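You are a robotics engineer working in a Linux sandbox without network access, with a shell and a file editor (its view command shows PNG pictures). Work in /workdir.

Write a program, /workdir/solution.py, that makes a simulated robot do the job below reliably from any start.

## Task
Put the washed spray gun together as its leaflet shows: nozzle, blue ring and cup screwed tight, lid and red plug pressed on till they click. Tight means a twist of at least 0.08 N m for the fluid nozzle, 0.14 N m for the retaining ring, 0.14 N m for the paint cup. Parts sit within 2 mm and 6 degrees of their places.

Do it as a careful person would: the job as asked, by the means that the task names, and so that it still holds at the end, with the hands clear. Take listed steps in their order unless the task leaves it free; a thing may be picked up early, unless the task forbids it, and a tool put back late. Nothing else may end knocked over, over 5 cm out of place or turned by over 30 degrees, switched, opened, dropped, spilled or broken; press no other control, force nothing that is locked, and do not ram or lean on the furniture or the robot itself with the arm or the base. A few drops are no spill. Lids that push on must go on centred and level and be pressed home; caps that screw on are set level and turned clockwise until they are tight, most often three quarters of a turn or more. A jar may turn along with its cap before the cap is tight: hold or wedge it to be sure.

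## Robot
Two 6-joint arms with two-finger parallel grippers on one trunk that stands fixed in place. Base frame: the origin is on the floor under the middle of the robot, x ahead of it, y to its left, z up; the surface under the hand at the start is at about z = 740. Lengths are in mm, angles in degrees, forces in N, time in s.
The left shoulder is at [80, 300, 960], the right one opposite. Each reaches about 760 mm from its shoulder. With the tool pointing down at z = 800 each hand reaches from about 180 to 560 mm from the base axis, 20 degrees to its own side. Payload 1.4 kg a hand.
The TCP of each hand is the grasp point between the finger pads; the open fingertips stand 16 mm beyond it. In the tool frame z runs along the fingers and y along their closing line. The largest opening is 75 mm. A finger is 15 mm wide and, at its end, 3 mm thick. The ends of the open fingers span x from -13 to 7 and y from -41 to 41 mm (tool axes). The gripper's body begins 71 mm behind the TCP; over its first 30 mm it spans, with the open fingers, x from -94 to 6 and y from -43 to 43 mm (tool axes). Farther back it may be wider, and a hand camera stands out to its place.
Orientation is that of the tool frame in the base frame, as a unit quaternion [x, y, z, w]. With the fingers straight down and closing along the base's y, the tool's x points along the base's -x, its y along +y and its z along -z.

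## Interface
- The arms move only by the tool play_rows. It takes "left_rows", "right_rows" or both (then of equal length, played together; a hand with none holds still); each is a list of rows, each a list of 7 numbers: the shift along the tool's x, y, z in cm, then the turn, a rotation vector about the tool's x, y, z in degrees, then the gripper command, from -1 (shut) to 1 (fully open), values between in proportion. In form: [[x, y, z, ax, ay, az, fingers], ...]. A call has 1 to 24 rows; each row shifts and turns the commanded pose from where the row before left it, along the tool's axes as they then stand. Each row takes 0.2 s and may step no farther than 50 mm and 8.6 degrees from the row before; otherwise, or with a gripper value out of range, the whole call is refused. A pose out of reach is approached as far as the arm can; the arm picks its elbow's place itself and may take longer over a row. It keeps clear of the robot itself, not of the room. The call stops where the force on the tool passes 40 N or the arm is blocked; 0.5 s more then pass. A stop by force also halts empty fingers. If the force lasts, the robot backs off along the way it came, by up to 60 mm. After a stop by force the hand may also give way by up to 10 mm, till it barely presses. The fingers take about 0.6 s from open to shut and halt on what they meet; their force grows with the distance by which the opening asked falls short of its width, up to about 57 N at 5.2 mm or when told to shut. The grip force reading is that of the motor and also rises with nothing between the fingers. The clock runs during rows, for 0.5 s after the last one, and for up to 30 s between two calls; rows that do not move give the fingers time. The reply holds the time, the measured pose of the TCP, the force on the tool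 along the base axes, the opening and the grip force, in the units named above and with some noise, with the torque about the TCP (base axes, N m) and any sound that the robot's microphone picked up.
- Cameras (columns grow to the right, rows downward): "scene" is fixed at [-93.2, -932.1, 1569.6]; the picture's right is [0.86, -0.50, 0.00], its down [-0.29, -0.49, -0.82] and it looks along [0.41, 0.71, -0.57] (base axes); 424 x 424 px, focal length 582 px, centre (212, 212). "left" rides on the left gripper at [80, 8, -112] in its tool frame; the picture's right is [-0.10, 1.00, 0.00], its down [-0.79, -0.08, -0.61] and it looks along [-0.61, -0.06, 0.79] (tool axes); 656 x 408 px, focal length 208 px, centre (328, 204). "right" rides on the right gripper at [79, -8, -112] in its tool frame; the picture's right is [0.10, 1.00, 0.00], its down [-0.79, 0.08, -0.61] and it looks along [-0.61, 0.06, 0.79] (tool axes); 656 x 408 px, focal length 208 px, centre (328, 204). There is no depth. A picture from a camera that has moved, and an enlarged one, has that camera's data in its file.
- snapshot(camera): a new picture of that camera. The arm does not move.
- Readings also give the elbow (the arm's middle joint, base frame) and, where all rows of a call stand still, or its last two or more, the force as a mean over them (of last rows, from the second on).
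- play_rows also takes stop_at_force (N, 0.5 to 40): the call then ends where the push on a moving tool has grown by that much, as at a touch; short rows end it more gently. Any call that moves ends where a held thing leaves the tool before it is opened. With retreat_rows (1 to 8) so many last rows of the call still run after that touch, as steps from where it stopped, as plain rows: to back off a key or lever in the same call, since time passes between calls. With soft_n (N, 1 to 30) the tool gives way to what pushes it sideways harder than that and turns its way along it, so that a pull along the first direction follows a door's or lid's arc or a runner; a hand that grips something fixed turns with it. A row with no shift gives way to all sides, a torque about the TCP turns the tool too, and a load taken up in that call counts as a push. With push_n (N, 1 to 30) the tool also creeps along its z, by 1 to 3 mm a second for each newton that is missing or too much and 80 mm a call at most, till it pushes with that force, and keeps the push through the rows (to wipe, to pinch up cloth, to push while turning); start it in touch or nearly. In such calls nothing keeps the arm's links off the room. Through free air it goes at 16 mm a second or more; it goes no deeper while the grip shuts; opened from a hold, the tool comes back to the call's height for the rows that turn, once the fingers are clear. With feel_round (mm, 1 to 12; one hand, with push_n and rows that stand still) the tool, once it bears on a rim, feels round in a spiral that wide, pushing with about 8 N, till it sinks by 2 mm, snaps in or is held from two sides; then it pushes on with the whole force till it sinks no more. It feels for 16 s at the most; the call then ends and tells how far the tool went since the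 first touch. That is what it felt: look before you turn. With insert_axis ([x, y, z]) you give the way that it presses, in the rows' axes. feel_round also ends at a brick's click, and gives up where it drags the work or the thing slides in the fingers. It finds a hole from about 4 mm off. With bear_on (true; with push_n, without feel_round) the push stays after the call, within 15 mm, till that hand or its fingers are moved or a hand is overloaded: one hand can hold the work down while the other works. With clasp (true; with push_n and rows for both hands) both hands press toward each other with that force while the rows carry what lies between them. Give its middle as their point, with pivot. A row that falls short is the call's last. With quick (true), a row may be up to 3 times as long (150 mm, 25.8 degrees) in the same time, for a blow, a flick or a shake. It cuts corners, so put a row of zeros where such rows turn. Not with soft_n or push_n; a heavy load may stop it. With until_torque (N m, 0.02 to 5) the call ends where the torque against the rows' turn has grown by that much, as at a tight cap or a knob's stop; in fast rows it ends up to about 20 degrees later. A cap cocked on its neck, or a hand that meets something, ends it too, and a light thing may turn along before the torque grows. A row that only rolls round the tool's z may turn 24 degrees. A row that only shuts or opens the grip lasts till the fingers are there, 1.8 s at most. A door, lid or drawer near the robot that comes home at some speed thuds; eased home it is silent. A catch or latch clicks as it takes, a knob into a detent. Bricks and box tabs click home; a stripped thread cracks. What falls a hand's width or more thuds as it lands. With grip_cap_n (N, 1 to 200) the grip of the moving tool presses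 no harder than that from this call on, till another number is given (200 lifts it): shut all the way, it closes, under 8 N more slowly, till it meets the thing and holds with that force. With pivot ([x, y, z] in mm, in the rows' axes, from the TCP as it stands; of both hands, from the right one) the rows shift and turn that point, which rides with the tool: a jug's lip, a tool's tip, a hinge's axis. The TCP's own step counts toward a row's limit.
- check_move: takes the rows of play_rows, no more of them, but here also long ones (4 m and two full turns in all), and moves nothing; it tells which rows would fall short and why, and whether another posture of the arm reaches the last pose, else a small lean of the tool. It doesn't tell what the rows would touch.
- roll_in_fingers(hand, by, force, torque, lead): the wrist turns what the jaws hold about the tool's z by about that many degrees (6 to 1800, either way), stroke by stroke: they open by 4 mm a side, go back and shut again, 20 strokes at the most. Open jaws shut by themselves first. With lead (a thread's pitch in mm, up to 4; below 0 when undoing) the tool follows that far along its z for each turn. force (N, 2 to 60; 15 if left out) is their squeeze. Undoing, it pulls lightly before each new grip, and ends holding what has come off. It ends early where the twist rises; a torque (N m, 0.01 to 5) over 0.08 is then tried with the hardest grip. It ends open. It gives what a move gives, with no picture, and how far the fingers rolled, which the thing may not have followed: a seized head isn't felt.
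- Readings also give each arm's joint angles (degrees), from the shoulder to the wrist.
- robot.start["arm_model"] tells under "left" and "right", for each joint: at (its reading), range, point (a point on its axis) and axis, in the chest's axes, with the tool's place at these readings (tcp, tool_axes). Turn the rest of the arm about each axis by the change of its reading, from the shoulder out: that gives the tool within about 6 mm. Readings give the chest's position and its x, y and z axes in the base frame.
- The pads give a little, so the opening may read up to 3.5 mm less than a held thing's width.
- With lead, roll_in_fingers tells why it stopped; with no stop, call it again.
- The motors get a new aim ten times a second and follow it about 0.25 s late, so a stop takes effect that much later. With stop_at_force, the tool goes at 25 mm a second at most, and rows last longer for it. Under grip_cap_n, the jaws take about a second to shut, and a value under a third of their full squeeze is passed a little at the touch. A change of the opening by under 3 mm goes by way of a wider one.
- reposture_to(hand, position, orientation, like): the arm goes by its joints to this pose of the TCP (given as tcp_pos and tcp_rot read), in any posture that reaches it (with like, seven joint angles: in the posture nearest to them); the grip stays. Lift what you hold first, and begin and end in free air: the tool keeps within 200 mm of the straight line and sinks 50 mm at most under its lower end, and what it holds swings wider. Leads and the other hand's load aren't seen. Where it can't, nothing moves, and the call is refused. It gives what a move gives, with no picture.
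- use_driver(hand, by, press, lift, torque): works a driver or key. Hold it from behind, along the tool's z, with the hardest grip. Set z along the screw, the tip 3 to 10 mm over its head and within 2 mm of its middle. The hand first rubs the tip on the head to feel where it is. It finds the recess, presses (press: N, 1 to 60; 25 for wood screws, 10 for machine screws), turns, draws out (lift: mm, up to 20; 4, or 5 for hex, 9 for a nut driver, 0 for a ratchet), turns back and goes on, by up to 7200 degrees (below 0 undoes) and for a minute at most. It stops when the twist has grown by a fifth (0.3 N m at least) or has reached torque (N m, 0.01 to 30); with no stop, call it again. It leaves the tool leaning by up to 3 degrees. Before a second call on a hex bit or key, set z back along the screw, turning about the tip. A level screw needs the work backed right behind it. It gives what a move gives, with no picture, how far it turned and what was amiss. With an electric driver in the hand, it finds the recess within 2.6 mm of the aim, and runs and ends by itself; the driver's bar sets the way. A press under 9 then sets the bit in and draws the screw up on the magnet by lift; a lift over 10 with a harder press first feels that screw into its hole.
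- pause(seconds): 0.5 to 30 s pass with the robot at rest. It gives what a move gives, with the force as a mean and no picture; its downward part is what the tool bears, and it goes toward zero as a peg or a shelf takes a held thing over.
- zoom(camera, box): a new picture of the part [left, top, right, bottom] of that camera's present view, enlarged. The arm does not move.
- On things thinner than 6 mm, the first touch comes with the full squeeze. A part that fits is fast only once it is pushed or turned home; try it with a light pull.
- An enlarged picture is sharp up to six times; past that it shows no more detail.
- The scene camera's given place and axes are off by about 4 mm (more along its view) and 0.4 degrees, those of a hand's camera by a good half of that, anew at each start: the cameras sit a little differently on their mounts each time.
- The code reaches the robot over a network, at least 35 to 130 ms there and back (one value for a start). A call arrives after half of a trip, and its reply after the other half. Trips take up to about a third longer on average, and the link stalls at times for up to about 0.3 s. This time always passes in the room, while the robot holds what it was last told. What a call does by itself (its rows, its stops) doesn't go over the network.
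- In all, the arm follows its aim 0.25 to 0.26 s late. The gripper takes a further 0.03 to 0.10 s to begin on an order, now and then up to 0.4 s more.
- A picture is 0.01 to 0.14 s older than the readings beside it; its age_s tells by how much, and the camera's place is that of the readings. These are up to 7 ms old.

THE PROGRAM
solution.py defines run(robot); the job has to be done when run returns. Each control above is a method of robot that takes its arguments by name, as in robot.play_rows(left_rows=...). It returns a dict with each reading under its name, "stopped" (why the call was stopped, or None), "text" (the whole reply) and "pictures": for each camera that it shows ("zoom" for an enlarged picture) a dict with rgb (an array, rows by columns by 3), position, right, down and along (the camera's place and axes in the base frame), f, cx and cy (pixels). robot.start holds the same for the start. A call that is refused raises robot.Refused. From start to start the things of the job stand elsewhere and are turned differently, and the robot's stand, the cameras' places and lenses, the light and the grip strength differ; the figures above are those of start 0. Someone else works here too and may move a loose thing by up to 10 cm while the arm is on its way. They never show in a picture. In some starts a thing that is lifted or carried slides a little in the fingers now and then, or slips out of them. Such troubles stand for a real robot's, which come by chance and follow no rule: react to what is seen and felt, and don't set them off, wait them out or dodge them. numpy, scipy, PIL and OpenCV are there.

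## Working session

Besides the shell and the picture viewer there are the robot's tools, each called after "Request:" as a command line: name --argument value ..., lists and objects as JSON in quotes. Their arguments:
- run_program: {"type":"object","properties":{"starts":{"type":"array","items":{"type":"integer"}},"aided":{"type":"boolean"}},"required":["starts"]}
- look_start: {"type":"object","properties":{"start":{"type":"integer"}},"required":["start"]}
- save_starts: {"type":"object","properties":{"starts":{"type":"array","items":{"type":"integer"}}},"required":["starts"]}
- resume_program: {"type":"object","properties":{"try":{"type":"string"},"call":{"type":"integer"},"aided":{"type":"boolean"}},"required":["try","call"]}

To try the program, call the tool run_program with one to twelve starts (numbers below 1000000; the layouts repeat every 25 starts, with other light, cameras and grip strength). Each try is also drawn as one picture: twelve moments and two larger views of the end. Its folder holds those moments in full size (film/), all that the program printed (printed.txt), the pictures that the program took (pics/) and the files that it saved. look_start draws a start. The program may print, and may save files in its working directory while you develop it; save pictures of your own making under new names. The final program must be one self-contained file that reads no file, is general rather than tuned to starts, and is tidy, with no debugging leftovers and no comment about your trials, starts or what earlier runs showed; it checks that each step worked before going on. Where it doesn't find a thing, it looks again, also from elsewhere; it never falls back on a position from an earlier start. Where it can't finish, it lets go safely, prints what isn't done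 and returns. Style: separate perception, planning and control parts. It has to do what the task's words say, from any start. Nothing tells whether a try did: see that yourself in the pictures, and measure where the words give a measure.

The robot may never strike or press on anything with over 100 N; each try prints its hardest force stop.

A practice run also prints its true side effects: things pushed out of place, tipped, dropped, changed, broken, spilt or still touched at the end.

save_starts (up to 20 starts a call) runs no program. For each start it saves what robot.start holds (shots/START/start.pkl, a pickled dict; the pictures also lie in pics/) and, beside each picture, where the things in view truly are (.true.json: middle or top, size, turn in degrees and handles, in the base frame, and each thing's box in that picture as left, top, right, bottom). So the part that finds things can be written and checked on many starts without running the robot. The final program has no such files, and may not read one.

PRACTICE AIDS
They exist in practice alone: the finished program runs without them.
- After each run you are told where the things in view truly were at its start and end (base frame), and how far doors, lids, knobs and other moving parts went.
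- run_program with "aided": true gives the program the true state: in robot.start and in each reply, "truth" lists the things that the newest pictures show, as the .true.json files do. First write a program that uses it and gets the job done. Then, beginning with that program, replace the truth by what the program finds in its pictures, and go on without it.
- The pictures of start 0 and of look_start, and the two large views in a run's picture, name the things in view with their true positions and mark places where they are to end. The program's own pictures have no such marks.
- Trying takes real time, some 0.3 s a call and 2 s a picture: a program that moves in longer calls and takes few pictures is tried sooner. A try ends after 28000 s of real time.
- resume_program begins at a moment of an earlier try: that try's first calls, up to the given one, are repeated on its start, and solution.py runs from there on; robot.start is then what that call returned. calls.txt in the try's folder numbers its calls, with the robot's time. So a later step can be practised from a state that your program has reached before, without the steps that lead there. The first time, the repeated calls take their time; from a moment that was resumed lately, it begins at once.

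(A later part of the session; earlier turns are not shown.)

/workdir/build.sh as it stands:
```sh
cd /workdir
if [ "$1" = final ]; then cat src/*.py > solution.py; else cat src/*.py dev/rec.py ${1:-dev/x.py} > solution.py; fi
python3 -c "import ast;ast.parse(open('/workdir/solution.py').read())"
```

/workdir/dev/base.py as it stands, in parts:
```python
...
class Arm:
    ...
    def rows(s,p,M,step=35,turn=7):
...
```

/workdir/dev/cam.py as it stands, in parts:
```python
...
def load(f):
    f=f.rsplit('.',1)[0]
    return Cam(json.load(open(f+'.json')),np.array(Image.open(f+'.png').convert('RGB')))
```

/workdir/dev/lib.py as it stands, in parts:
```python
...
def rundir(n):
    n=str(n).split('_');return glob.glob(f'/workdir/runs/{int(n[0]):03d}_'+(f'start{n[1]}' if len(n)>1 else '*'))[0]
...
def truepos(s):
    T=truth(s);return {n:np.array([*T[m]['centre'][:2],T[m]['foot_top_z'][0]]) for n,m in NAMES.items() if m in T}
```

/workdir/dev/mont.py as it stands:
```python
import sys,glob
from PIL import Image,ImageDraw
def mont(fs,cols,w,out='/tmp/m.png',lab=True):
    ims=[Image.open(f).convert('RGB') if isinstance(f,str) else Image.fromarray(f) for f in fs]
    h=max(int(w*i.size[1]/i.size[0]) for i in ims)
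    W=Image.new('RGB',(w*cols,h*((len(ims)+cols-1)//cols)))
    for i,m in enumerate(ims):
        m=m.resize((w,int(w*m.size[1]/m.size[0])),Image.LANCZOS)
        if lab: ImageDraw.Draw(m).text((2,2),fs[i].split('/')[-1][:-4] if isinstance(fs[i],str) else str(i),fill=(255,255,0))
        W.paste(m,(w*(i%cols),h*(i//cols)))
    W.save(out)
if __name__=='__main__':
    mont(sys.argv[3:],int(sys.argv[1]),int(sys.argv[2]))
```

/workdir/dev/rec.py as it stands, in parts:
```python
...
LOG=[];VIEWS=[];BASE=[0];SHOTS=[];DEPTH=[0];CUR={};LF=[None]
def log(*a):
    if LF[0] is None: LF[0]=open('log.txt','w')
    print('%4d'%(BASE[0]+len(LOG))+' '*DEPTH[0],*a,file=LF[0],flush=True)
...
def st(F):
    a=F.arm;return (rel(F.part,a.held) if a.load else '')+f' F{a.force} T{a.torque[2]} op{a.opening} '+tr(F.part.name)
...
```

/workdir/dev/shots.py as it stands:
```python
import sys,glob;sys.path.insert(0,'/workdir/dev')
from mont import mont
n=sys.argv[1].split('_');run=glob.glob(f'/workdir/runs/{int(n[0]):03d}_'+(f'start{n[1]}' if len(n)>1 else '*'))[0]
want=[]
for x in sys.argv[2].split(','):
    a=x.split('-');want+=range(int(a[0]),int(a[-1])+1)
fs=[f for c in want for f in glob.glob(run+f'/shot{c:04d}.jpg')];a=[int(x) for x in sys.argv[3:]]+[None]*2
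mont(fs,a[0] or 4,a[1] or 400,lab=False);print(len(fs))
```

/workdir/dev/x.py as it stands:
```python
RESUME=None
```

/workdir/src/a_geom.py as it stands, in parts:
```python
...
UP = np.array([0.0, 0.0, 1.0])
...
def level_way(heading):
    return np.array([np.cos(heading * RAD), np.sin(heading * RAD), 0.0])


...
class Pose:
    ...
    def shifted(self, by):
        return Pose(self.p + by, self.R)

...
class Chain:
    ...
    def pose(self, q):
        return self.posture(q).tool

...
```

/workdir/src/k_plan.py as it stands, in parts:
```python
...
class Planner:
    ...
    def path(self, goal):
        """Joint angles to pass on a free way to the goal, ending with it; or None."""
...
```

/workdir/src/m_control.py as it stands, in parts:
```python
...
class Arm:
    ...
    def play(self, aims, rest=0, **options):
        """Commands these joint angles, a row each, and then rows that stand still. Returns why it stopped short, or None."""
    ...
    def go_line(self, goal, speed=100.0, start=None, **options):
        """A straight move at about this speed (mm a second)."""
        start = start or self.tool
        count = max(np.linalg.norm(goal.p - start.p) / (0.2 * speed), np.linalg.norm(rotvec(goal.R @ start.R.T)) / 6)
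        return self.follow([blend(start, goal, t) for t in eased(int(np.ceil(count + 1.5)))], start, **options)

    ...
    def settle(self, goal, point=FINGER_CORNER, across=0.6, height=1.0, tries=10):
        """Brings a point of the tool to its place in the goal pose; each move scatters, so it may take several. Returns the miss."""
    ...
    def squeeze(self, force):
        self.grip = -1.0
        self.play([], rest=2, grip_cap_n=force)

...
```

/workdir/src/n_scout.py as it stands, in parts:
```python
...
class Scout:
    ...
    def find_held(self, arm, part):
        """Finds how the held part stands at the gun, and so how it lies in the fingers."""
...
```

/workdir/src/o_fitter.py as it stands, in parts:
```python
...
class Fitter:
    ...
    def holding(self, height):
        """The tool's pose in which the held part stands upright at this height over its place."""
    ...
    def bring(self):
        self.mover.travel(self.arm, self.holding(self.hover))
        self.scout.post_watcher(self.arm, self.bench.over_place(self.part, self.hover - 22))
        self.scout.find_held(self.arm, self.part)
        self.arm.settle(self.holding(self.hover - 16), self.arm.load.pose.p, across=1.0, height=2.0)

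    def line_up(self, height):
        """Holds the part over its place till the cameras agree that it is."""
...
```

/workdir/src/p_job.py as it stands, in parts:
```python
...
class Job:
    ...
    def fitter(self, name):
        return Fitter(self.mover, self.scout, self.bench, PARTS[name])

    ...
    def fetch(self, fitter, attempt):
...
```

```bash
cd /workdir; for s in 6 1 8 2; do echo == $s; awk '/MOUNT cup/,/MOUNT strainer/' runs/035_start$s/log.txt | grep -E "line_up:|lower:|TROUBLE|set_on:|choose" | cut -c1-150 | head -34; done; echo; awk '/MOUNT lid/,/MOUNT plug/' runs/035_start8/log.txt | grep -E "line_up:|lower:|TROUBLE|set_on:|choose" | cut -c1-150
```

```text
== 6
 491  choose_grasp: True right Grasp(take 1 lean 30 open 62.0 lift [ 0.  0. 65.] put 21 span [-49.25  90.75])
 520   line_up: None [-0.22 -0.46  2.22] tilt [-0.1  -0.01] F[-1.9  0.2 -1.3] T-0.01 op49.5 TRUE 475 -145 870 y-70 t0
 526   lower: -6.86 [ 0.13 -0.17 -8.01] tilt [-0.06 -0.01] F[0.5 1.2 6.8] T0.06 op49.5 TRUE 475 -145 860 y-70 t0
 530   line_up: None [-0.4  -0.48 -2.44] tilt [-0.12  0.06] F[-4.2 -0.9 -1.7] T0.02 op49.5 TRUE 475 -145 865 y-71 t0
 534   lower: -7.04 [ 0.14 -0.05 -8.28] tilt [0.05 0.05] F[-4.2 -1.7  7.3] T0.02 op49.5 TRUE 475 -145 860 y-71 t0
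 540   line_up: None [-0.57 -0.22 -3.29] tilt [-0.01 -0.03] F[-0.2  0.5 -3.2] T0.04 op49.5 TRUE 475 -145 864 y-71 t0
 544   lower: -7.29 [ 0.35  0.21 -8.3 ] tilt [-0.08 -0.06] F[ 0.7 -0.4  5.9] T0.0 op49.5 TRUE 475 -145 860 y-71 t0
 550   line_up: None [-0.76 -0.4  -3.04] tilt [0.13 0.09] F[ 0.2  0.5 -2.7] T-0.04 op49.5 TRUE 476 -145 864 y-71 t0
 554   lower: -7.21 [ 0.13 -0.02 -8.4 ] tilt [-0.1  -0.03] F[1.7 0.7 7. ] T-0.01 op49.5 TRUE 475 -145 860 y-71 t0
 560   line_up: None [-0.61 -0.3  -2.09] tilt [0.07 0.03] F[-0.6 -1.  -3.3] T-0.03 op49.5 TRUE 475 -145 865 y-71 t0
 564   lower: -6.79 [-0.31 -0.11 -8.4 ] tilt [-0.1   0.02] F[-0.3 -0.7  9.5] T0.01 op49.5 TRUE 475 -145 860 y-71 t0
 567   line_up: None [-0.26 -0.89 -3.67] tilt [0.18 0.07] F[-1.   0.3 -2.5] T-0.04 op49.5 TRUE 476 -145 863 y-71 t0
 570   lower: -6.87 [ 0.43  0.1  -8.35] tilt [-0.27 -0.08] F[ 0.2 -0.7  8.7] T0.0 op49.5 TRUE 475 -145 860 y-71 t0
 571  !! TROUBLE cup the cup does not go on
 583   line_up: None [0.02 0.13 3.  ] tilt [-0.71  0.01] F[-2.4 -0.2  1. ] T-0.06 op49.5 TRUE 475 -145 870 y-71 t0
 589   lower: -6.65 [ 0.55  0.27 -8.27] tilt [-0.26 -0.04] F[0.  0.9 9.5] T0.04 op49.5 TRUE 475 -145 860 y-71 t0
 597   line_up: None [-0.67 -0.38 -2.56] tilt [0.2  0.08] F[ 1.  -0.2  0.1] T0.03 op49.5 TRUE 475 -145 865 y-71 t0
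 601   lower: -6.84 [-0.12 -0.32 -8.29] tilt [-0.14 -0.07] F[ 0.1 -0.8  8.5] T-0.02 op49.5 TRUE 475 -145 860 y-71 t0
 604   line_up: None [-0.68 -0.28 -4.34] tilt [0.1  0.13] F[-0.5  0.1 -3.1] T0.03 op49.5 TRUE 475 -145 863 y-71 t0
 607   lower: -7.15 [ 0.65  0.03 -8.6 ] tilt [-0.34 -0.05] F[-0.3  0.5  8.5] T0.02 op49.5 TRUE 475 -145 860 y-71 t0
 616   line_up: None [-0.55 -0.16 -2.25] tilt [0.06 0.  ] F[-3.5 -0.9 -1.7] T0.01 op49.5 TRUE 475 -145 865 y-71 t0
 620   lower: -6.53 [ 0.18  0.39 -8.18] tilt [-0.33 -0.16] F[-1.8 -0.7  9.7] T0.02 op49.5 TRUE 475 -145 860 y-71 t0
 627   line_up: None [-0.98 -0.16 -2.6 ] tilt [ 0.11 -0.04] F[2.9 1.9 0.2] T-0.05 op49.5 TRUE 475 -145 864 y-71 t0
 631   lower: -7.24 [ 0.47  0.09 -8.48] tilt [-0.25 -0.06] F[0.2 0.8 7.3] T0.02 op49.5 TRUE 475 -145 860 y-71 t0
 637   line_up: None [-0.29  0.32 -2.41] tilt [-0.37 -0.09] F[ 0.5  0.4 -2.7] T-0.03 op49.5 TRUE 475 -145 865 y-71 t0
 641   lower: -7.52 [-0.   -0.09 -8.62] tilt [0.02 0.1 ] F[-0.1  0.2  6.5] T-0.02 op49.5 TRUE 475 -145 860 y-71 t0
 645  !! TROUBLE cup the cup does not go on
 656   line_up: None [-0.67 -0.88  4.32] tilt [-0.15 -0.09] F[ 0.6 -0.2  0.9] T0.03 op49.5 TRUE 475 -146 872 y-71 t0
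 663   lower: -6.84 [ 0.32 -0.06 -8.2 ] tilt [-0.01  0.08] F[-1.5  0.2  8. ] T-0.02 op49.5 TRUE 475 -145 860 y-71 t0
 672   line_up: None [ 0.12  0.2  -2.8 ] tilt [-0.47  0.04] F[ 0.1 -0.8  0.3] T0.06 op49.5 TRUE 475 -145 865 y-71 t0
 676   lower: -6.98 [ 0.52 -0.19 -8.2 ] tilt [-0.22 -0.01] F[-2.7 -0.3  7.2] T-0.04 op49.5 TRUE 475 -145 860 y-71 t0
 682   line_up: None [-0.18 -0.52 -3.47] tilt [-0.65 -0.03] F[-1.9 -1.3 -2.1] T0.0 op49.5 TRUE 475 -146 864 y-71 t0
 686   lower: -8.20 [ 1.04  0.11 -8.81] tilt [-0.28 -0.08] F[-2.4 -0.5  3.6] T-0.03 op49.5 TRUE 476 -145 860 y-71 t0
 688  set_on: None [ 0.33  0.2  -8.07] tilt [-0.02 -0.23] F[-2.4 -0.5  3.6] T-0.03 op49.5 TRUE 476 -145 860 y-71 t0
== 1
 514  choose_grasp: True right Grasp(take 1 lean 30 open 62.0 lift [ 0.  0. 65.] put 21 span [-49.07  90.93])
 550   line_up: None [-0.68 -0.11  3.2 ] tilt [-0.01 -0.01] F[1.  0.3 0.5] T-0.01 op49.6 TRUE 474 -145 871 y-70 t0
 554   lower: -0.94 [ 2.82  1.21 -2.47] tilt [-1.02 -0.39] F[-2.2  0.2  9. ] T-0.02 op49.6 TRUE 476 -145 867 y-70 t3
 591   line_up: None [-0.88 -0.36  2.75] tilt [ 0.14 -0.02] F[-3.6 -0.5 -1.3] T-0.04 op49.3 TRUE 474 -145 872 y-70 t0
 595   lower: -0.64 [ 3.08  1.29 -2.05] tilt [-0.91 -0.38] F[-3.  -1.1  8.3] T-0.03 op49.3 TRUE 475 -144 867 y-70 t3
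 632   line_up: None [-2.26 -0.49  3.57] tilt [ 0.27 -0.06] F[1.7 1.6 0.3] T-0.03 op49.3 TRUE 473 -145 872 y-70 t0
 638   lower: -8.01 [ 0.93  0.7  -9.44] tilt [-0.37 -0.14] F[-1.3 -0.5  8.4] T0.01 op49.3 TRUE 475 -145 860 y-70 t0
 641  set_on: None [-0.31 -0.12 -8.57] tilt [ 0.33 -0.08] F[-2.1 -0.8 -4.3] T0.0 op49.3 TRUE 475 -145 860 y-70 t0
== 8
 539  choose_grasp: True right Grasp(take 1 lean 30 open 62.0 lift [ 0.  0. 65.] put 21 span [-49.2  90.8])
 563   line_up: None [-1.16 -0.13  3.26] tilt [-0.19  0.  ] F[ 3.6  0.7 -0.3] T0.02 op49.4 TRUE 475 -146 871 y-71 t0
 569   lower: -2.11 [11.89  4.19 -3.33] tilt [-2.56 -0.89] F[ 0.  -0.1  7.2] T-0.03 op49.4 TRUE 483 -143 863 y-72 t10
 606   line_up: None [-2.55 -0.29  1.69] tilt [0.25 0.03] F[-1.6 -0.4 -1.3] T0.01 op49.4 TRUE 473 -145 869 y-72 t0
 609   lower: 0.01 [ 4.37  2.03 -1.39] tilt [-1.02 -0.41] F[-2.  -1.9  8.2] T0.0 op49.4 TRUE 477 -144 866 y-73 t5
 646   line_up: None [-2.88 -0.91  2.5 ] tilt [0.27 0.03] F[-1.3 -1.2 -1.7] T0.04 op49.2 TRUE 473 -146 870 y-73 t0
 652   lower: -7.31 [ 0.74 -0.5  -8.64] tilt [-0.26  0.03] F[-1.4  0.3  7.8] T-0.01 op49.2 TRUE 475 -145 860 y-73 t0
 655  set_on: None [-0.74 -0.28 -7.73] tilt [ 0.16 -0.04] F[ 3.2  1.7 -4.6] T-0.07 op49.2 TRUE 475 -145 860 y-73 t0
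== 2
 573  choose_grasp: True right Grasp(take 1 lean 30 open 62.0 lift [ 0.  0. 65.] put 21 span [-49.16  90.84])
 601   line_up: None [-0.69 -0.35  1.64] tilt [0.1  0.01] F[-0.1 -1.1 -1.5] T0.01 op49.6 TRUE 474 -145 870 y-70 t0
 607   lower: -7.40 [ 3.68  0.97 -8.55] tilt [-0.73 -0.26] F[1.1 0.8 6.8] T0.01 op49.6 TRUE 477 -144 859 y-70 t3
 613   line_up: None [-0.67  0.02 -3.15] tilt [ 0.28 -0.16] F[3.9 1.3 1.1] T0.0 op49.6 TRUE 475 -145 865 y-70 t0
 617   lower: -8.10 [ 0.25  0.13 -9.27] tilt [ 0.07 -0.04] F[ 0.5 -0.1  6.9] T-0.04 op49.6 TRUE 475 -145 860 y-70 t0
 620  set_on: None [ 0.41  0.2  -7.75] tilt [-0.02 -0.03] F[-4.9 -1.9 -2.3] T0.01 op49.6 TRUE 475 -145 861 y-70 t0

 835  choose_grasp: True right Grasp(take -6 lean 30 open 69.0 lift [ 0.  0. 44.] put 21 span [-49.2  90.8])
 856   line_up: None [-1.29  0.19 84.11] tilt [-0.12 -0.05] F[ 0.8 -1.2 -0.2] T-0.01 op56.0 TRUE 473 -145 952 y-66 t0
 864   lower: 72.32 [ 1.17 -0.04 71.2 ] tilt [-0.55  0.07] F[-2.4 -1.2  6.6] T0.05 op56.0 TRUE 475 -146 941 y-66 t0
 868   line_up: None [-0.63 -1.03 76.97] tilt [ 0.77 -0.07] F[-2.2 -0.6 -0.9] T0.01 op56.0 TRUE 474 -146 944 y-66 t1
 873   lower: 69.06 [ 0.9   0.11 68.5 ] tilt [-0.55 -0.19] F[-1.2  0.1  3.3] T-0.01 op55.9 TRUE 474 -145 934 y-65 t5
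 879   line_up: None [-0.8  -0.35 73.25] tilt [0.06 0.08] F[-5.1 -1.5 -1.3] T-0.03 op55.9 TRUE 474 -145 941 y-65 t0
 883   lower: 68.31 [ 0.9   0.37 67.84] tilt [-0.32 -0.27] F[-2.  -0.8  2.8] T-0.02 op55.9 TRUE 475 -145 936 y-65 t1
 885  set_on: None [ 0.43  0.11 68.15] tilt [-0.43 -0.25] F[-2.  -0.8  2.8] T-0.02 op55.9 TRUE 475 -145 936 y-65 t1
```

```bash
cd /workdir; cat dev/calls.py; python3 dev/calls.py 35_10 586 604 | cut -c1-210; sed -n '/ 583 /,/ 604 /p' runs/035_start10/log.txt | grep anchor; python3 dev/shots.py 35_10 567,568,599,600,670,671 2 600
```

```text
import sys;sys.path.insert(0,'/workdir/dev')
from lib import *
run=rundir(sys.argv[1]);D=pickle.load(open(run+'/log.pkl','rb'));a,b=int(sys.argv[2]),int(sys.argv[3]);base=int(sys.argv[4]) if len(sys.argv)>4 else 0
for i in range(a-base,b-base+1):
    n,k,r=D['log'][i-1]
    h='left' if 'left_rows' in k else 'right' if 'right_rows' in k else None
    if not h: print(i+base,n);continue
    print(i+base,h,len(k[h+'_rows']),{x:y for x,y in k.items() if 'rows' not in x},r[h+'_tcp_pos'],r[h+'_joint angles'],r[h+'_force'],r[h+'_wrist_torque'],r[h+'_opening'],[l for l in r['text'].split('\n') if l.split(':')[0] not in r and 'allow a turn' not in l])
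586 right 3 {} [467.1, -141.8, 937.9] [21.0, 12.7, 0.0, 105.6, 23.4, 89.8, 1.4] [4.5, 1.9, -0.4] [0.04, 0.0, 0.0] 49.6 []
587 zoom
588 zoom
589 right 1 {} [467.2, -141.7, 937.7] [21.0, 12.8, 0.0, 105.6, 23.4, 89.8, 1.4] [-2.8, -2.3, -1.5] [0.02, -0.05, 0.03] 49.6 []
590 right 1 {} [466.9, -141.9, 938.4] [21.1, 12.6, 0.0, 105.7, 23.3, 90.1, 1.6] [4.0, 1.4, -0.2] [0.02, 0.0, 0.04] 49.6 []
591 right 1 {} [466.4, -141.8, 939.0] [21.1, 12.5, 0.0, 105.8, 23.3, 90.0, 1.3] [3.8, 1.4, -1.6] [0.03, -0.05, -0.02] 49.6 []
592 right 1 {} [467.3, -143.7, 938.6] [20.9, 12.6, 0.0, 105.7, 23.4, 90.0, 1.4] [-3.1, -0.6, -0.1] [0.03, -0.05, 0.06] 49.6 []
593 right 1 {} [467.3, -143.5, 938.3] [20.8, 12.5, 0.0, 105.9, 23.2, 89.9, 1.7] [0.1, -0.3, -0.7] [0.02, -0.03, -0.02] 49.6 []
594 right 1 {} [467.4, -143.8, 938.1] [20.7, 12.5, 0.0, 106.0, 23.0, 89.6, 1.5] [4.1, 2.2, -0.2] [0.02, 0.0, 0.0] 49.6 []
595 right 1 {} [466.8, -142.8, 939.2] [20.9, 12.6, 0.0, 105.5, 23.6, 89.8, 1.4] [-4.5, -2.2, -1.4] [0.0, -0.11, 0.04] 49.6 []
596 right 1 {} [466.6, -142.0, 938.6] [21.2, 12.6, 0.0, 105.6, 23.4, 90.2, 1.6] [4.6, 0.6, 1.2] [0.02, 0.01, 0.07] 49.6 []
597 right 1 {} [467.6, -144.1, 938.7] [20.7, 12.6, 0.0, 105.6, 23.4, 89.8, 1.3] [-1.9, 1.2, -1.5] [0.03, -0.1, -0.02] 49.6 []
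598 right 1 {} [466.5, -142.0, 938.8] [21.0, 12.4, 0.0, 105.9, 23.1, 89.8, 1.4] [3.6, 0.5, 0.7] [0.01, 0.02, 0.01] 49.6 []
599 zoom
600 zoom
601 right 3 {'stop_at_force': 15} [466.7, -141.4, 936.8] [21.1, 12.7, 0.0, 105.9, 23.0, 89.9, 1.7] [0.8, -0.7, 1.4] [-0.02, 0.04, 0.01] 49.6 []
602 right 3 {'stop_at_force': 15} [466.7, -141.6, 934.7] [21.1, 12.7, 0.0, 106.5, 22.2, 90.1, 1.6] [1.0, 1.2, 5.3] [-0.03, 0.13, 0.01] 49.6 []
603 right 3 {'stop_at_force': 15} [466.8, -141.6, 934.2] [21.1, 12.6, 0.0, 106.9, 21.7, 90.1, 1.6] [-1.1, -1.2, 6.3] [0.01, 0.14, -0.02] 49.6 []
604 right 3 {'stop_at_force': 15} [468.2, -141.0, 933.7] [21.2, 12.7, 0.0, 107.1, 21.0, 90.2, 1.6] [-1.6, 0.1, 9.4] [-0.06, 0.19, 0.0] 49.6 []
 584    anchor: right [1.65 0.37 1.7 ] span 2.1 s0.44 n225
 587    anchor: right [-1.34 -0.79 -1.8 ] span 2.6 s0.74 n158
 599    anchor: right [ 0.09 -0.11  0.04] span 2.0 s0.69 n184
6
```

View /tmp/m.png

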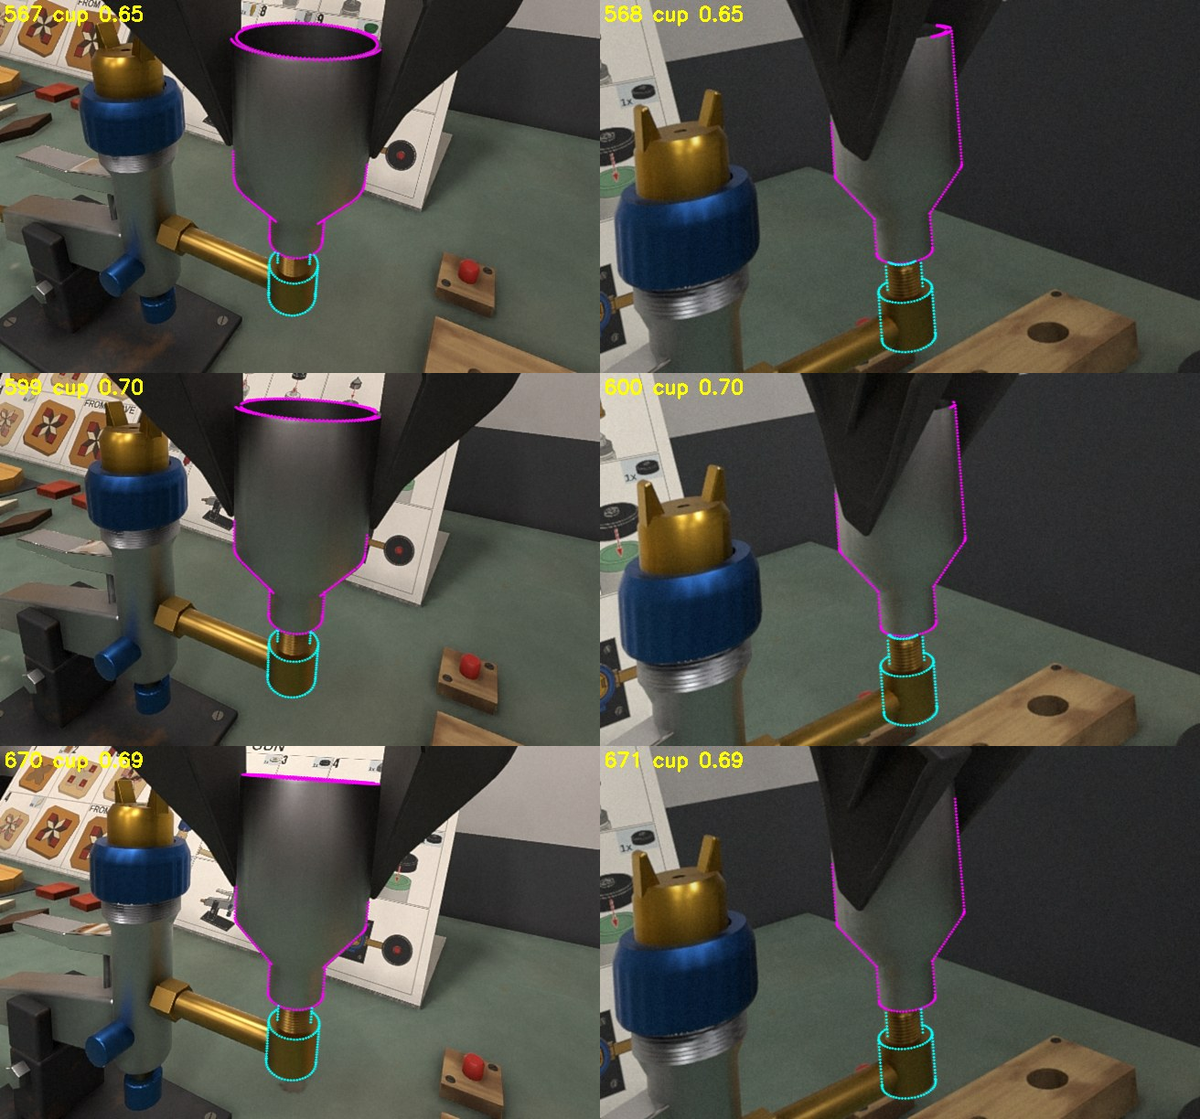

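```bash
cd /workdir; cat > dev/rows.py <<'E'
import sys;sys.path.insert(0,'/workdir/dev')
from lib import *
run=rundir(sys.argv[1]);D=pickle.load(open(run+'/log.pkl','rb'));a,b=int(sys.argv[2]),int(sys.argv[3]);base=int(sys.argv[4]) if len(sys.argv)>4 else 0
tot=np.zeros(3);p0=None
for i in range(a-base,b-base+1):
    n,k,r=D['log'][i-1]
    h='left' if 'left_rows' in k else 'right' if 'right_rows' in k else None
    if not h: continue
    R=Rotation.from_quat(r[h+'_tcp_rot']).as_matrix();rows=np.array(k[h+'_rows']);d=R@rows[:,:3].sum(0)*10;tot+=d
    p=np.array(r[h+'_tcp_pos']);p0=p if p0 is None else p0
    print(i+base,len(rows),'cmd',d,'rot',R@rows[:,3:6].sum(0),'tot',tot,'pos',p-p0,'F',r[h+'_force'],r['stopped'] or '')
E
python3 dev/rows.py 35_10 568 604
```

```text
569 3 cmd [-1.16  1.78 -3.62] rot [-0.22 -0.17  0.13] tot [-1.16  1.78 -3.62] pos [0. 0. 0.] F [1.0, 0.0, 0.4] 
570 3 cmd [-0.04  0.04 -2.52] rot [-0.    0.01  0.  ] tot [-1.21  1.81 -6.14] pos [ 0.3  0.4 -0.8] F [0.3, 0.7, 6.4] 
571 3 cmd [-0.01  0.04 -2.52] rot [0. 0. 0.] tot [-1.21  1.85 -8.66] pos [ 1.7  1.1 -1. ] F [-1.1, -0.6, 6.5] 
572 3 cmd [ 0.04 -0.05 -2.53] rot [-0.  0.  0.] tot [ -1.18   1.81 -11.19] pos [ 3.5  1.8 -1.4] F [-0.8, 0.6, 9.6] 
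573 4 cmd [-0.53 -0.34 13.09] rot [-0.02  0.06 -0.05] tot [-1.71  1.47  1.9 ] pos [3.1 1.4 4.8] F [-0.5, -0.5, -2.4] 
574 1 cmd [-0.61 -0.83 -1.07] rot [-0.12  0.28 -0.26] tot [-2.32  0.64  0.83] pos [2.9 1.1 5.2] F [2.3, 1.1, 1.7] 
575 1 cmd [-0.62 -1.06 -0.76] rot [-0.39  0.11  0.37] tot [-2.94 -0.42  0.07] pos [2.8 1.1 4.8] F [4.0, 0.7, 0.2] 
576 1 cmd [-0.86  1.81  0.15] rot [0.29 0.22 0.37] tot [-3.8   1.39  0.21] pos [2.5 2.  5.3] F [-0.5, -0.4, -0.5] 
577 1 cmd [-0.87 -0.62 -0.81] rot [-0.06  0.23 -0.3 ] tot [-4.67  0.77 -0.6 ] pos [2.3 2.2 5.4] F [2.3, 1.3, 0.4] 
578 1 cmd [ 0.07 -2.52 -0.32] rot [ 0.07  0.15 -0.61] tot [-4.6  -1.75 -0.92] pos [ 2.9 -0.1  4.6] F [-1.3, -0.4, -2.1] 
579 1 cmd [-0.13 -0.05  0.39] rot [-0.28 -0.08  0.55] tot [-4.73 -1.8  -0.53] pos [2.7 0.4 5.3] F [-2.0, -0.3, -1.5] 
580 1 cmd [-1.37  1.34 -1.24] rot [ 0.23  0.35 -0.03] tot [-6.1  -0.46 -1.77] pos [2.5 1.2 4.7] F [-2.1, -0.7, -0.8] 
581 1 cmd [-0.43 -0.18  1.25] rot [-0.13 -0.16  0.05] tot [-6.53 -0.64 -0.52] pos [2.4 1.3 5.1] F [0.1, 0.5, -1.5] 
582 1 cmd [-0.39 -0.14 -0.28] rot [-0.14  0.04  0.23] tot [-6.92 -0.78 -0.8 ] pos [2.2 1.6 4.8] F [3.7, 2.2, -0.1] 
583 1 cmd [ 0.16 -1.43 -0.25] rot [ 0.41  0.24 -0.7 ] tot [-6.77 -2.2  -1.05] pos [ 2.7 -0.3  4.7] F [6.0, 3.3, 1.0] 
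586 3 cmd [-1.14  1.52 -1.04] rot [ 1.68 -5.48  0.28] tot [-7.91 -0.68 -2.09] pos [-1.5  0.4  3.1] F [4.5, 1.9, -0.4] 
589 1 cmd [1.03 0.57 0.79] rot [-0.06  0.05 -0.21] tot [-6.88 -0.11 -1.3 ] pos [-1.4  0.5  2.9] F [-2.8, -2.3, -1.5] 
590 1 cmd [-0.58 -0.44  1.36] rot [-0.07 -0.23  0.14] tot [-7.46 -0.56  0.06] pos [-1.7  0.3  3.6] F [4.0, 1.4, -0.2] 
591 1 cmd [0.2  0.6  0.32] rot [ 0.14 -0.03  0.5 ] tot [-7.26  0.04  0.38] pos [-2.2  0.4  4.2] F [3.8, 1.4, -1.6] 
592 1 cmd [ 1.39 -1.39 -1.41] rot [ 0.31  0.28 -0.76] tot [-5.87 -1.35 -1.03] pos [-1.3 -1.5  3.8] F [-3.1, -0.6, -0.1] 
593 1 cmd [-0.38 -0.04  0.47] rot [ 0.08 -0.07 -0.01] tot [-6.26 -1.39 -0.55] pos [-1.3 -1.3  3.5] F [0.1, -0.3, -0.7] 
594 1 cmd [-0.37 -0.54 -0.94] rot [-0.43  0.19  0.5 ] tot [-6.63 -1.93 -1.5 ] pos [-1.2 -1.6  3.3] F [4.1, 2.2, -0.2] 
595 1 cmd [-0.6   1.48  0.11] rot [-0.31 -0.06  0.02] tot [-7.23 -0.45 -1.39] pos [-1.8 -0.6  4.4] F [-4.5, -2.2, -1.4] 
596 1 cmd [0.52 0.82 0.49] rot [ 0.39 -0.27 -0.36] tot [-6.71  0.37 -0.9 ] pos [-2.   0.2  3.8] F [4.6, 0.6, 1.2] 
597 1 cmd [ 1.36 -1.65  0.66] rot [ 0.06 -0.13  0.35] tot [-5.35 -1.27 -0.24] pos [-1.  -1.9  3.9] F [-1.9, 1.2, -1.5] 
598 1 cmd [-0.65  2.    0.1 ] rot [ 0.03 -0.04 -0.34] tot [-6.    0.72 -0.14] pos [-2.1  0.2  4. ] F [3.6, 0.5, 0.7] 
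601 3 cmd [-0.2   0.12 -4.32] rot [-0.09  0.24  0.17] tot [-6.2   0.85 -4.47] pos [-1.9  0.8  2. ] F [0.8, -0.7, 1.4] 
602 3 cmd [ 0.05 -0.15 -2.56] rot [-0.08 -0.03  0.1 ] tot [-6.15  0.7  -7.03] pos [-1.9  0.6 -0.1] F [1.0, 1.2, 5.3] 
603 3 cmd [-0.07  0.02 -2.48] rot [-0.    0.01  0.  ] tot [-6.23  0.72 -9.51] pos [-1.8  0.6 -0.6] F [-1.1, -1.2, 6.3] 
604 3 cmd [-0.09  0.32 -2.56] rot [0.09 0.03 0.09] tot [ -6.32   1.04 -12.07] pos [-0.4  1.2 -1.1] F [-1.6, 0.1, 9.4] 
```

```bash
cd /workdir; cat > dev/xfeel.py <<'E'
RESUME=('035_start10',526)
def carry(J):
    F=J.fitter('cup');J.fetch(F,0);a=F.arm;a.squeeze(45);F.bring()
    for ang,push,wide in ((180,5,3),(90,5,3),(0,8,3),(270,8,3),(180,3,2),(45,3,2)):
        F.line_up(3)
        off=level_way(ang)*1.6
        a.settle(F.holding(2).shifted(off),a.load.pose.p)
        log('BEFORE',ang,push,wide,st(F));t=LOG[-1][2]['t']
        r=a.play([],rest=3,push_n=push,feel_round=wide,insert_axis=(a.chain.pose(a.q).R.T@-UP).tolist())
        log('AFTER',r,round(LOG[-1][2]['t']-t,1),st(F));a.aim=a.q.copy();a.doubt=2
        J.scout.find_held(a,F.part)
        a.go_line(F.holding(3),20,free=False)
        log('UP',st(F))
Job.carry_out=carry
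E
sh build.sh dev/xfeel.py
```

```text
(no output)
```

Request:
resume_program --try "035_start10" --call 526 --aided true

```text
start 10: the program ran to its end; ended at 1052 s after 115 calls; force stops 0; side effects: gun cup is still touched; picture: runs/037_start10/film.png
truly, at the start (base frame, mm): head gasket middle [455.0, 142.0, 758.0], turned -90.0 degrees; air baffle middle [515.0, 227.0, 744.0], turned -74.0 degrees; air cap middle [645.0, 102.0, 757.0], turned -126.0 degrees; stick filter middle [535.0, -235.0, 765.0], turned -90.0 degrees; paint strainer middle [406.0, -243.0, 750.0], turned -80.0 degrees; fluid nozzle middle [384.0, 234.0, 751.0], turned -129.0 degrees; retaining ring middle [577.0, 223.0, 752.0], turned -82.0 degrees; paint cup middle [535.0, -290.0, 790.0], turned -90.0 degrees; cup lid middle [442.0, -325.0, 751.0], turned -79.0 degrees; vent plug middle [620.0, -225.0, 755.0], turned -90.0 degrees; holly diamond middle [500.0, 300.0, 746.0], turned -7.0 degrees; walnut diamond middle [495.0, 370.0, 746.0], turned 5.0 degrees; walnut diamond middle [610.0, 300.0, 746.0], turned 3.0 degrees; holly diamond middle [605.0, 370.0, 746.0], turned -4.0 degrees; padauk square middle [705.0, 295.0, 746.0], turned -95.0 degrees; candle stand top middle [590.0, 545.0, 753.0], turned -90.0 degrees
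truly, at the end (base frame, mm): head gasket middle [475.0, -60.0, 902.0], turned -110.0 degrees; air baffle middle [476.0, -60.0, 908.0], turned -89.0 degrees; air cap middle [475.0, -59.0, 930.0], turned -92.0 degrees; paint strainer middle [406.0, -243.0, 750.0], turned -80.0 degrees; fluid nozzle middle [475.0, -60.0, 925.0], turned -131.0 degrees; retaining ring middle [475.0, -60.0, 908.0], turned -114.0 degrees; paint cup middle [475.0, -145.0, 902.0], turned -71.0 degrees; cup lid middle [442.0, -325.0, 751.0], turned -79.0 degrees; vent plug middle [620.0, -225.0, 755.0], turned -90.0 degrees; spray gun leaflet middle [802.0, 28.0, 873.0], turned -93.0 degrees
done 6
```

```bash
cd /workdir; grep -E "BEFORE|AFTER|UP |>>|Error|!!|relate" $(ls -d runs/* | tail -1)/log.txt | cut -c1-220
```

```text
 550  relate: cup [-1.4   1.06 38.07] tilt [0.65 0.11] moved [ 1.37  0.6  -0.33] s0.67 n595 TRUE 474 -144 906 y-71 t0
 558  relate: cup [-0.71 -0.63  2.81] tilt [-0.19 -0.08] moved [-0.03 -0.03  0.19] s0.67 n681 TRUE 474 -146 871 y-71 t0
 560 BEFORE 180 5 3 [-1.2   0.28  1.82] tilt [-0.06 -0.11] F[-3.2 -2.7 -0.3] T0.02 op49.0 TRUE 473 -145 870 y-71 t0
 561    >> the right tool went since the first touch: [2.5, 0.4, -8.0]
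 561    >> stopped in row 3 (right hand): it sank and bears again, or is held from two sides
 561 AFTER stopped in row 3 (right hand): it sank and bears again, or is held from two sides; the commanded pose is now the measured one 7.0 [ 0.67 -1.05 -8.56] tilt [0.45 0.52] F[-0.9  0.   3. ] T-0.01 op49.0 TRUE 475 -
 563 relate: cup [ 0.08  0.09 -8.52] tilt [0.35 0.04] moved [-0.22  0.28 -0.02] s0.68 n687 TRUE 475 -145 860 y-71 t0
 564 UP [-0.55  0.35  1.68] tilt [ 0.22 -0.04] F[-0.2  0.3 -3.5] T-0.01 op49.0 TRUE 474 -146 868 y-71 t0
 570  relate: cup [-0.52 -1.06  2.43] tilt [-0.01 -0.  ] moved [ 0.31  0.19 -0.17] s0.64 n684 TRUE 474 -146 870 y-70 t0
 576 BEFORE 90 5 3 [-0.24  1.51  1.57] tilt [-0.    0.11] F[1.6 1.2 0.4] T0.04 op49.0 TRUE 474 -144 869 y-71 t0
 577    >> the right tool went since the first touch: [1.7, -1.1, -8.2]
 577    >> stopped in row 3 (right hand): it sank and bears again, or is held from two sides
 577 AFTER stopped in row 3 (right hand): it sank and bears again, or is held from two sides; the commanded pose is now the measured one 15.9 [ 1.6   1.15 -8.06] tilt [-0.89 -0.15] F[2.5 1.9 5.4] T0.05 op49.3 TRUE 475 -1
 579 relate: cup [ 0.48  0.26 -8.59] tilt [ 0.19 -0.04] moved [-1.   -0.15 -0.03] s0.64 n684 TRUE 475 -145 860 y-71 t0
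 580 UP [0.5  0.18 0.78] tilt [-0.2 -0. ] F[ 0.7  0.1 -3.3] T0.02 op49.3 TRUE 474 -145 867 y-71 t0
 587  relate: cup [-0.89  0.15  2.16] tilt [-0.    0.05] moved [ 0.26  0.14 -0.07] s0.64 n680 TRUE 473 -145 870 y-71 t0
 588 BEFORE 0 8 3 [1.23 0.14 1.68] tilt [0.02 0.03] F[-2.9 -0.9 -1.1] T-0.04 op49.3 TRUE 475 -145 870 y-71 t0
 589    >> the right tool went since the first touch: [1.2, 1.2, -8.2]
 589    >> stopped in row 3 (right hand): it sank and bears again, or is held from two sides
 589 AFTER stopped in row 3 (right hand): it sank and bears again, or is held from two sides; the commanded pose is now the measured one 4.2 [ 0.01  0.59 -8.26] tilt [1.15 0.29] F[3.3 1.1 5.7] T0.01 op49.0 TRUE 475 -145 
 591 relate: cup [ 0.56  0.32 -8.52] tilt [0.16 0.01] moved [ 0.87  0.14 -0.02] s0.63 n686 TRUE 475 -145 860 y-71 t0
 592 UP [0.7  0.14 1.1 ] tilt [-0.01 -0.07] F[ 1.   0.6 -2. ] T0.04 op49.0 TRUE 474 -145 868 y-71 t0
 596  relate: cup [-0.23 -0.12  2.48] tilt [-0.23 -0.  ] moved [ 0.26  0.17 -0.15] s0.60 n682 TRUE 474 -145 870 y-71 t0
 598 BEFORE 270 8 3 [-0.09 -1.41  1.54] tilt [0.01 0.04] F[-1.2 -0.4 -2.3] T0.01 op49.0 TRUE 474 -147 869 y-71 t0
 599    >> the right tool went since the first touch: [1.9, 1.6, -8.1]
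 599    >> stopped in row 3 (right hand): it sank and bears again, or is held from two sides
 599 AFTER stopped in row 3 (right hand): it sank and bears again, or is held from two sides; the commanded pose is now the measured one 6.8 [ 1.12 -1.1  -8.64] tilt [0.78 0.38] F[3.2 0.8 4.5] T0.01 op49.0 TRUE 475 -145 
 601 relate: cup [ 0.63  0.36 -8.51] tilt [ 0.11 -0.03] moved [0.41 0.16 0.1 ] s0.59 n690 TRUE 475 -145 860 y-71 t0
 602 UP [0.72 0.48 1.17] tilt [-0.11 -0.1 ] F[ 0.6 -0.5 -1.5] T-0.02 op49.0 TRUE 474 -145 868 y-71 t0
 609  relate: cup [-1.14 -0.96  1.72] tilt [0.18 0.  ] moved [ 0.34  0.32 -0.18] s0.58 n686 TRUE 473 -146 870 y-70 t0
 612  relate: cup [-1.25 -0.55  1.81] tilt [0.05 0.02] moved [ 0.13 -0.12  0.08] s0.58 n685 TRUE 473 -146 870 y-70 t0
 615  relate: cup [-1.3  -0.54  1.79] tilt [0.05 0.02] moved [-0.03  0.01  0.  ] s0.57 n685 TRUE 473 -146 870 y-70 t0
 621 BEFORE 180 3 2 [-1.35  0.29  2.83] tilt [-0.1  -0.02] F[-3.3 -2.2 -2. ] T0.03 op49.0 TRUE 472 -146 871 y-71 t0
 622    >> the right tool went since the first touch: [2.3, 0.5, -8.1]
 622    >> stopped in row 3 (right hand): it sank and bears again, or is held from two sides
 622 AFTER stopped in row 3 (right hand): it sank and bears again, or is held from two sides; the commanded pose is now the measured one 15.2 [ 0.78  1.68 -8.44] tilt [0.25 0.02] F[2.2 0.2 4. ] T0.01 op49.0 TRUE 475 -145
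 624 relate: cup [ 0.84  0.42 -8.58] tilt [ 0.06 -0.02] moved [ 0.03 -0.18 -0.01] s0.60 n690 TRUE 475 -145 860 y-70 t0
 625 UP [-0.12 -0.15  2.66] tilt [-0.01 -0.17] F[ 5.7  1.4 -0.4] T0.03 op49.0 TRUE 473 -145 870 y-71 t0
 627  relate: cup [-1.47  0.43  1.46] tilt [ 0.2  -0.23] moved [ 0.09  0.35 -0.24] s0.58 n686 TRUE 473 -145 870 y-71 t0
 631  relate: cup [-1.3  -0.26  2.45] tilt [-0.03 -0.04] moved [0.09 0.02 0.01] s0.57 n686 TRUE 473 -146 870 y-71 t0
 635  relate: cup [-0.69 -0.54  2.  ] tilt [-0.27 -0.  ] moved [ 0.46 -0.15  0.12] s0.52 n686 TRUE 473 -146 871 y-71 t0
 637 BEFORE 45 3 2 [1.27 0.97 1.7 ] tilt [-0.1  -0.01] F[-3.8 -2.8 -1.7] T-0.01 op49.0 TRUE 475 -144 870 y-71 t0
 638    >> the right tool went since the first touch: [1.5, -0.7, -8.3]
 638    >> stopped in row 3 (right hand): it sank and bears again, or is held from two sides
 638 AFTER stopped in row 3 (right hand): it sank and bears again, or is held from two sides; the commanded pose is now the measured one 14.7 [ 3.44  1.37 -8.33] tilt [-2.03 -0.75] F[4.1 2.  3.4] T0.02 op49.3 TRUE 475 -1
 640 relate: cup [ 0.88  0.47 -8.5 ] tilt [ 0.17 -0.08] moved [-2.21 -0.6  -0.28] s0.61 n680 TRUE 475 -145 860 y-70 t0
 641 UP [ 1.9   1.03 -5.05] tilt [-0.15 -0.09] F[  4.    0.1 -21.1] T0.05 op49.0 TRUE 475 -145 860 y-71 t0
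```

```bash
cd /workdir; ls shots | tr '\n' ' '; python3 - <<'E'
import sys;sys.path.insert(0,'/workdir/dev')
from lib import *
for s in range(25):
    try: T=truepos(s)
    except Exception as e: continue
    print(s,' '.join('%s(%d,%d)'%(n[:4],*p[:2]) for n,p in T.items() if n in('baffle','nozzle','air cap','ring','strainer','lid')),len(T))
E
grep -E "ring" runs/035_start28/log.txt | head -12 | cut -c1-170; grep -hE -B1 -A3 "snap|pop" runs/035_start8/log.txt | cut -c1-150
```

```text
0 1 10 11 2 3 4 5 6 7 8 9 0 baff(368,195) nozz(651,167) air (609,91) ring(553,162) stra(372,-153) lid(330,-319) 10
1 baff(381,163) nozz(511,225) air (569,129) ring(605,232) stra(331,-219) lid(360,-335) 10
2 baff(342,75) nozz(523,252) air (520,122) ring(608,123) stra(411,-245) lid(331,-303) 10
3 baff(424,82) nozz(506,139) air (565,119) ring(714,126) stra(409,-179) lid(333,-321) 10
4 baff(348,183) nozz(599,182) air (605,106) ring(522,114) stra(421,-142) lid(384,-254) 10
5 baff(340,205) nozz(535,191) air (631,118) ring(543,133) stra(331,-146) lid(421,-319) 10
6 baff(402,216) nozz(401,138) air (533,145) ring(659,169) stra(419,-193) lid(319,-276) 10
7 baff(327,80) nozz(638,217) air (571,16) ring(533,119) stra(336,-120) lid(334,-257) 10
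8 baff(534,171) nozz(644,211) air (640,114) ring(555,106) stra(446,-241) lid(439,-341) 10
9 baff(570,238) nozz(631,105) air (399,63) ring(560,92) stra(349,-157) lid(374,-293) 10
10 baff(515,227) nozz(384,234) air (645,102) ring(577,223) stra(406,-243) lid(442,-325) 10
11 baff(577,155) nozz(437,90) air (529,95) ring(637,198) stra(357,-142) lid(322,-270) 10
  64    spot_part: ring left guess [413.16  80.81 734.97] -> NONE (Fit(ring[408.55  91.81 734.73] y0.0 t0.0 s0.34 n425) c0.74) TRUE 714 126 740 y-115 t0
  66    spot_part: ring left guess [413.16  80.81 734.97] -> NONE (Fit(ring[399.76  84.22 735.13] y0.0 t0.0 s0.35 n419) c0.74) TRUE 714 126 740 y-115 t0
  69    spot_part: ring right guess [ 518.85 -128.62  734.97] -> NONE (Fit(ring[ 532.42 -117.26  735.03] y-0.0 t0.0 s0.29 n416) c0.74) TRUE 714 126 740 y-115 t0
  71    spot_part: ring right guess [ 518.85 -128.62  734.97] -> NONE (Fit(ring[ 535.94 -126.08  734.74] y0.0 t0.0 s0.30 n415) c0.74) TRUE 714 126 740 y-115 t0
  73    spot_part: ring right guess [ 590.83 -258.68  734.97] -> NONE (Fit(ring[ 597.17 -239.    734.76] y-0.0 t0.0 s0.29 n393) c0.74) TRUE 714 126 740 y-115 t0
  74    spot_part: ring right guess [ 590.83 -258.68  734.97] -> NONE (Fit(ring[ 597.11 -239.07  735.22] y-0.0 t0.0 s0.32 n417) c0.74) TRUE 714 126 740 y-115 t0
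 110  bring
 118  bring: None [ 0.08 -0.45  5.91] tilt [ 0.05 -0.08] F[-1.2  0.4 -1.7] T0.01 op31.6 TRUE 476 -59 926 y-108 t1
 159  bring
 165  bring: None [0.13 0.39 5.41] tilt [-0.    0.07] F[-1.  -0.3 -1. ] T-0.03 op31.5 TRUE 475 -59 925 y-85 t1
 197  bring
 203  bring: None [ 0.26 -0.14  5.97] tilt [-0.05 -0.08] F[-0.4  1.2 -0.8] T0.02 op18.3 TRUE 476 -59 927 y-126 t0
 885  press_home
 890      >> heard: snap
 891  press_home: None [ 0.81  0.64 67.76] tilt [-0.17 -0.21] F[-4.2 -1.6 -6. ] T-0.03 op55.7 TRUE 475 -145 935 y-65 t0
 893  let_go: None  F[-3.1 -0.8 -1.8] T0.0 op69.7 TRUE 475 -145 935 y-65 t0
 893  is_seated
--
 919   line_up: None [-0.48 -0.06 91.4 ] tilt [-0.05  0.13] F[ 1.1  0.5 -0.6] T0.01 op12.7 TRUE 475 -145 959 y-79 t0
 923      >> heard: snap
 924   lower: 83.47 [ 0.47 -0.24 82.68] tilt [0.06 0.14] F[2.4 1.4 4.6] T0.01 op12.7 TRUE 475 -145 951 y-80 t1
 926   anchor: right [-0.36  0.3  -0.2 ] span 2.2 s0.75 n667
 927   relate: plug [-0.74 -0.12 83.15] tilt [0.47 0.05] moved [ 0.    0.14 -0.05] s0.57 n200 TRUE 475 -145 951 y-83 t1
--
 927  press_home
 928      >> heard: pop
 928  press_home: None [ 0.53  0.43 84.33] tilt [0.67 0.12] F[-2.3 -1.3 -1.5] T0.01 op12.3 TRUE 475 -145 952 y-84 t1
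 930  let_go: None  F[-4.1 -1.3 -2.4] T-0.02 op26.4 TRUE 475 -145 952 y-84 t0
 930  is_seated
```

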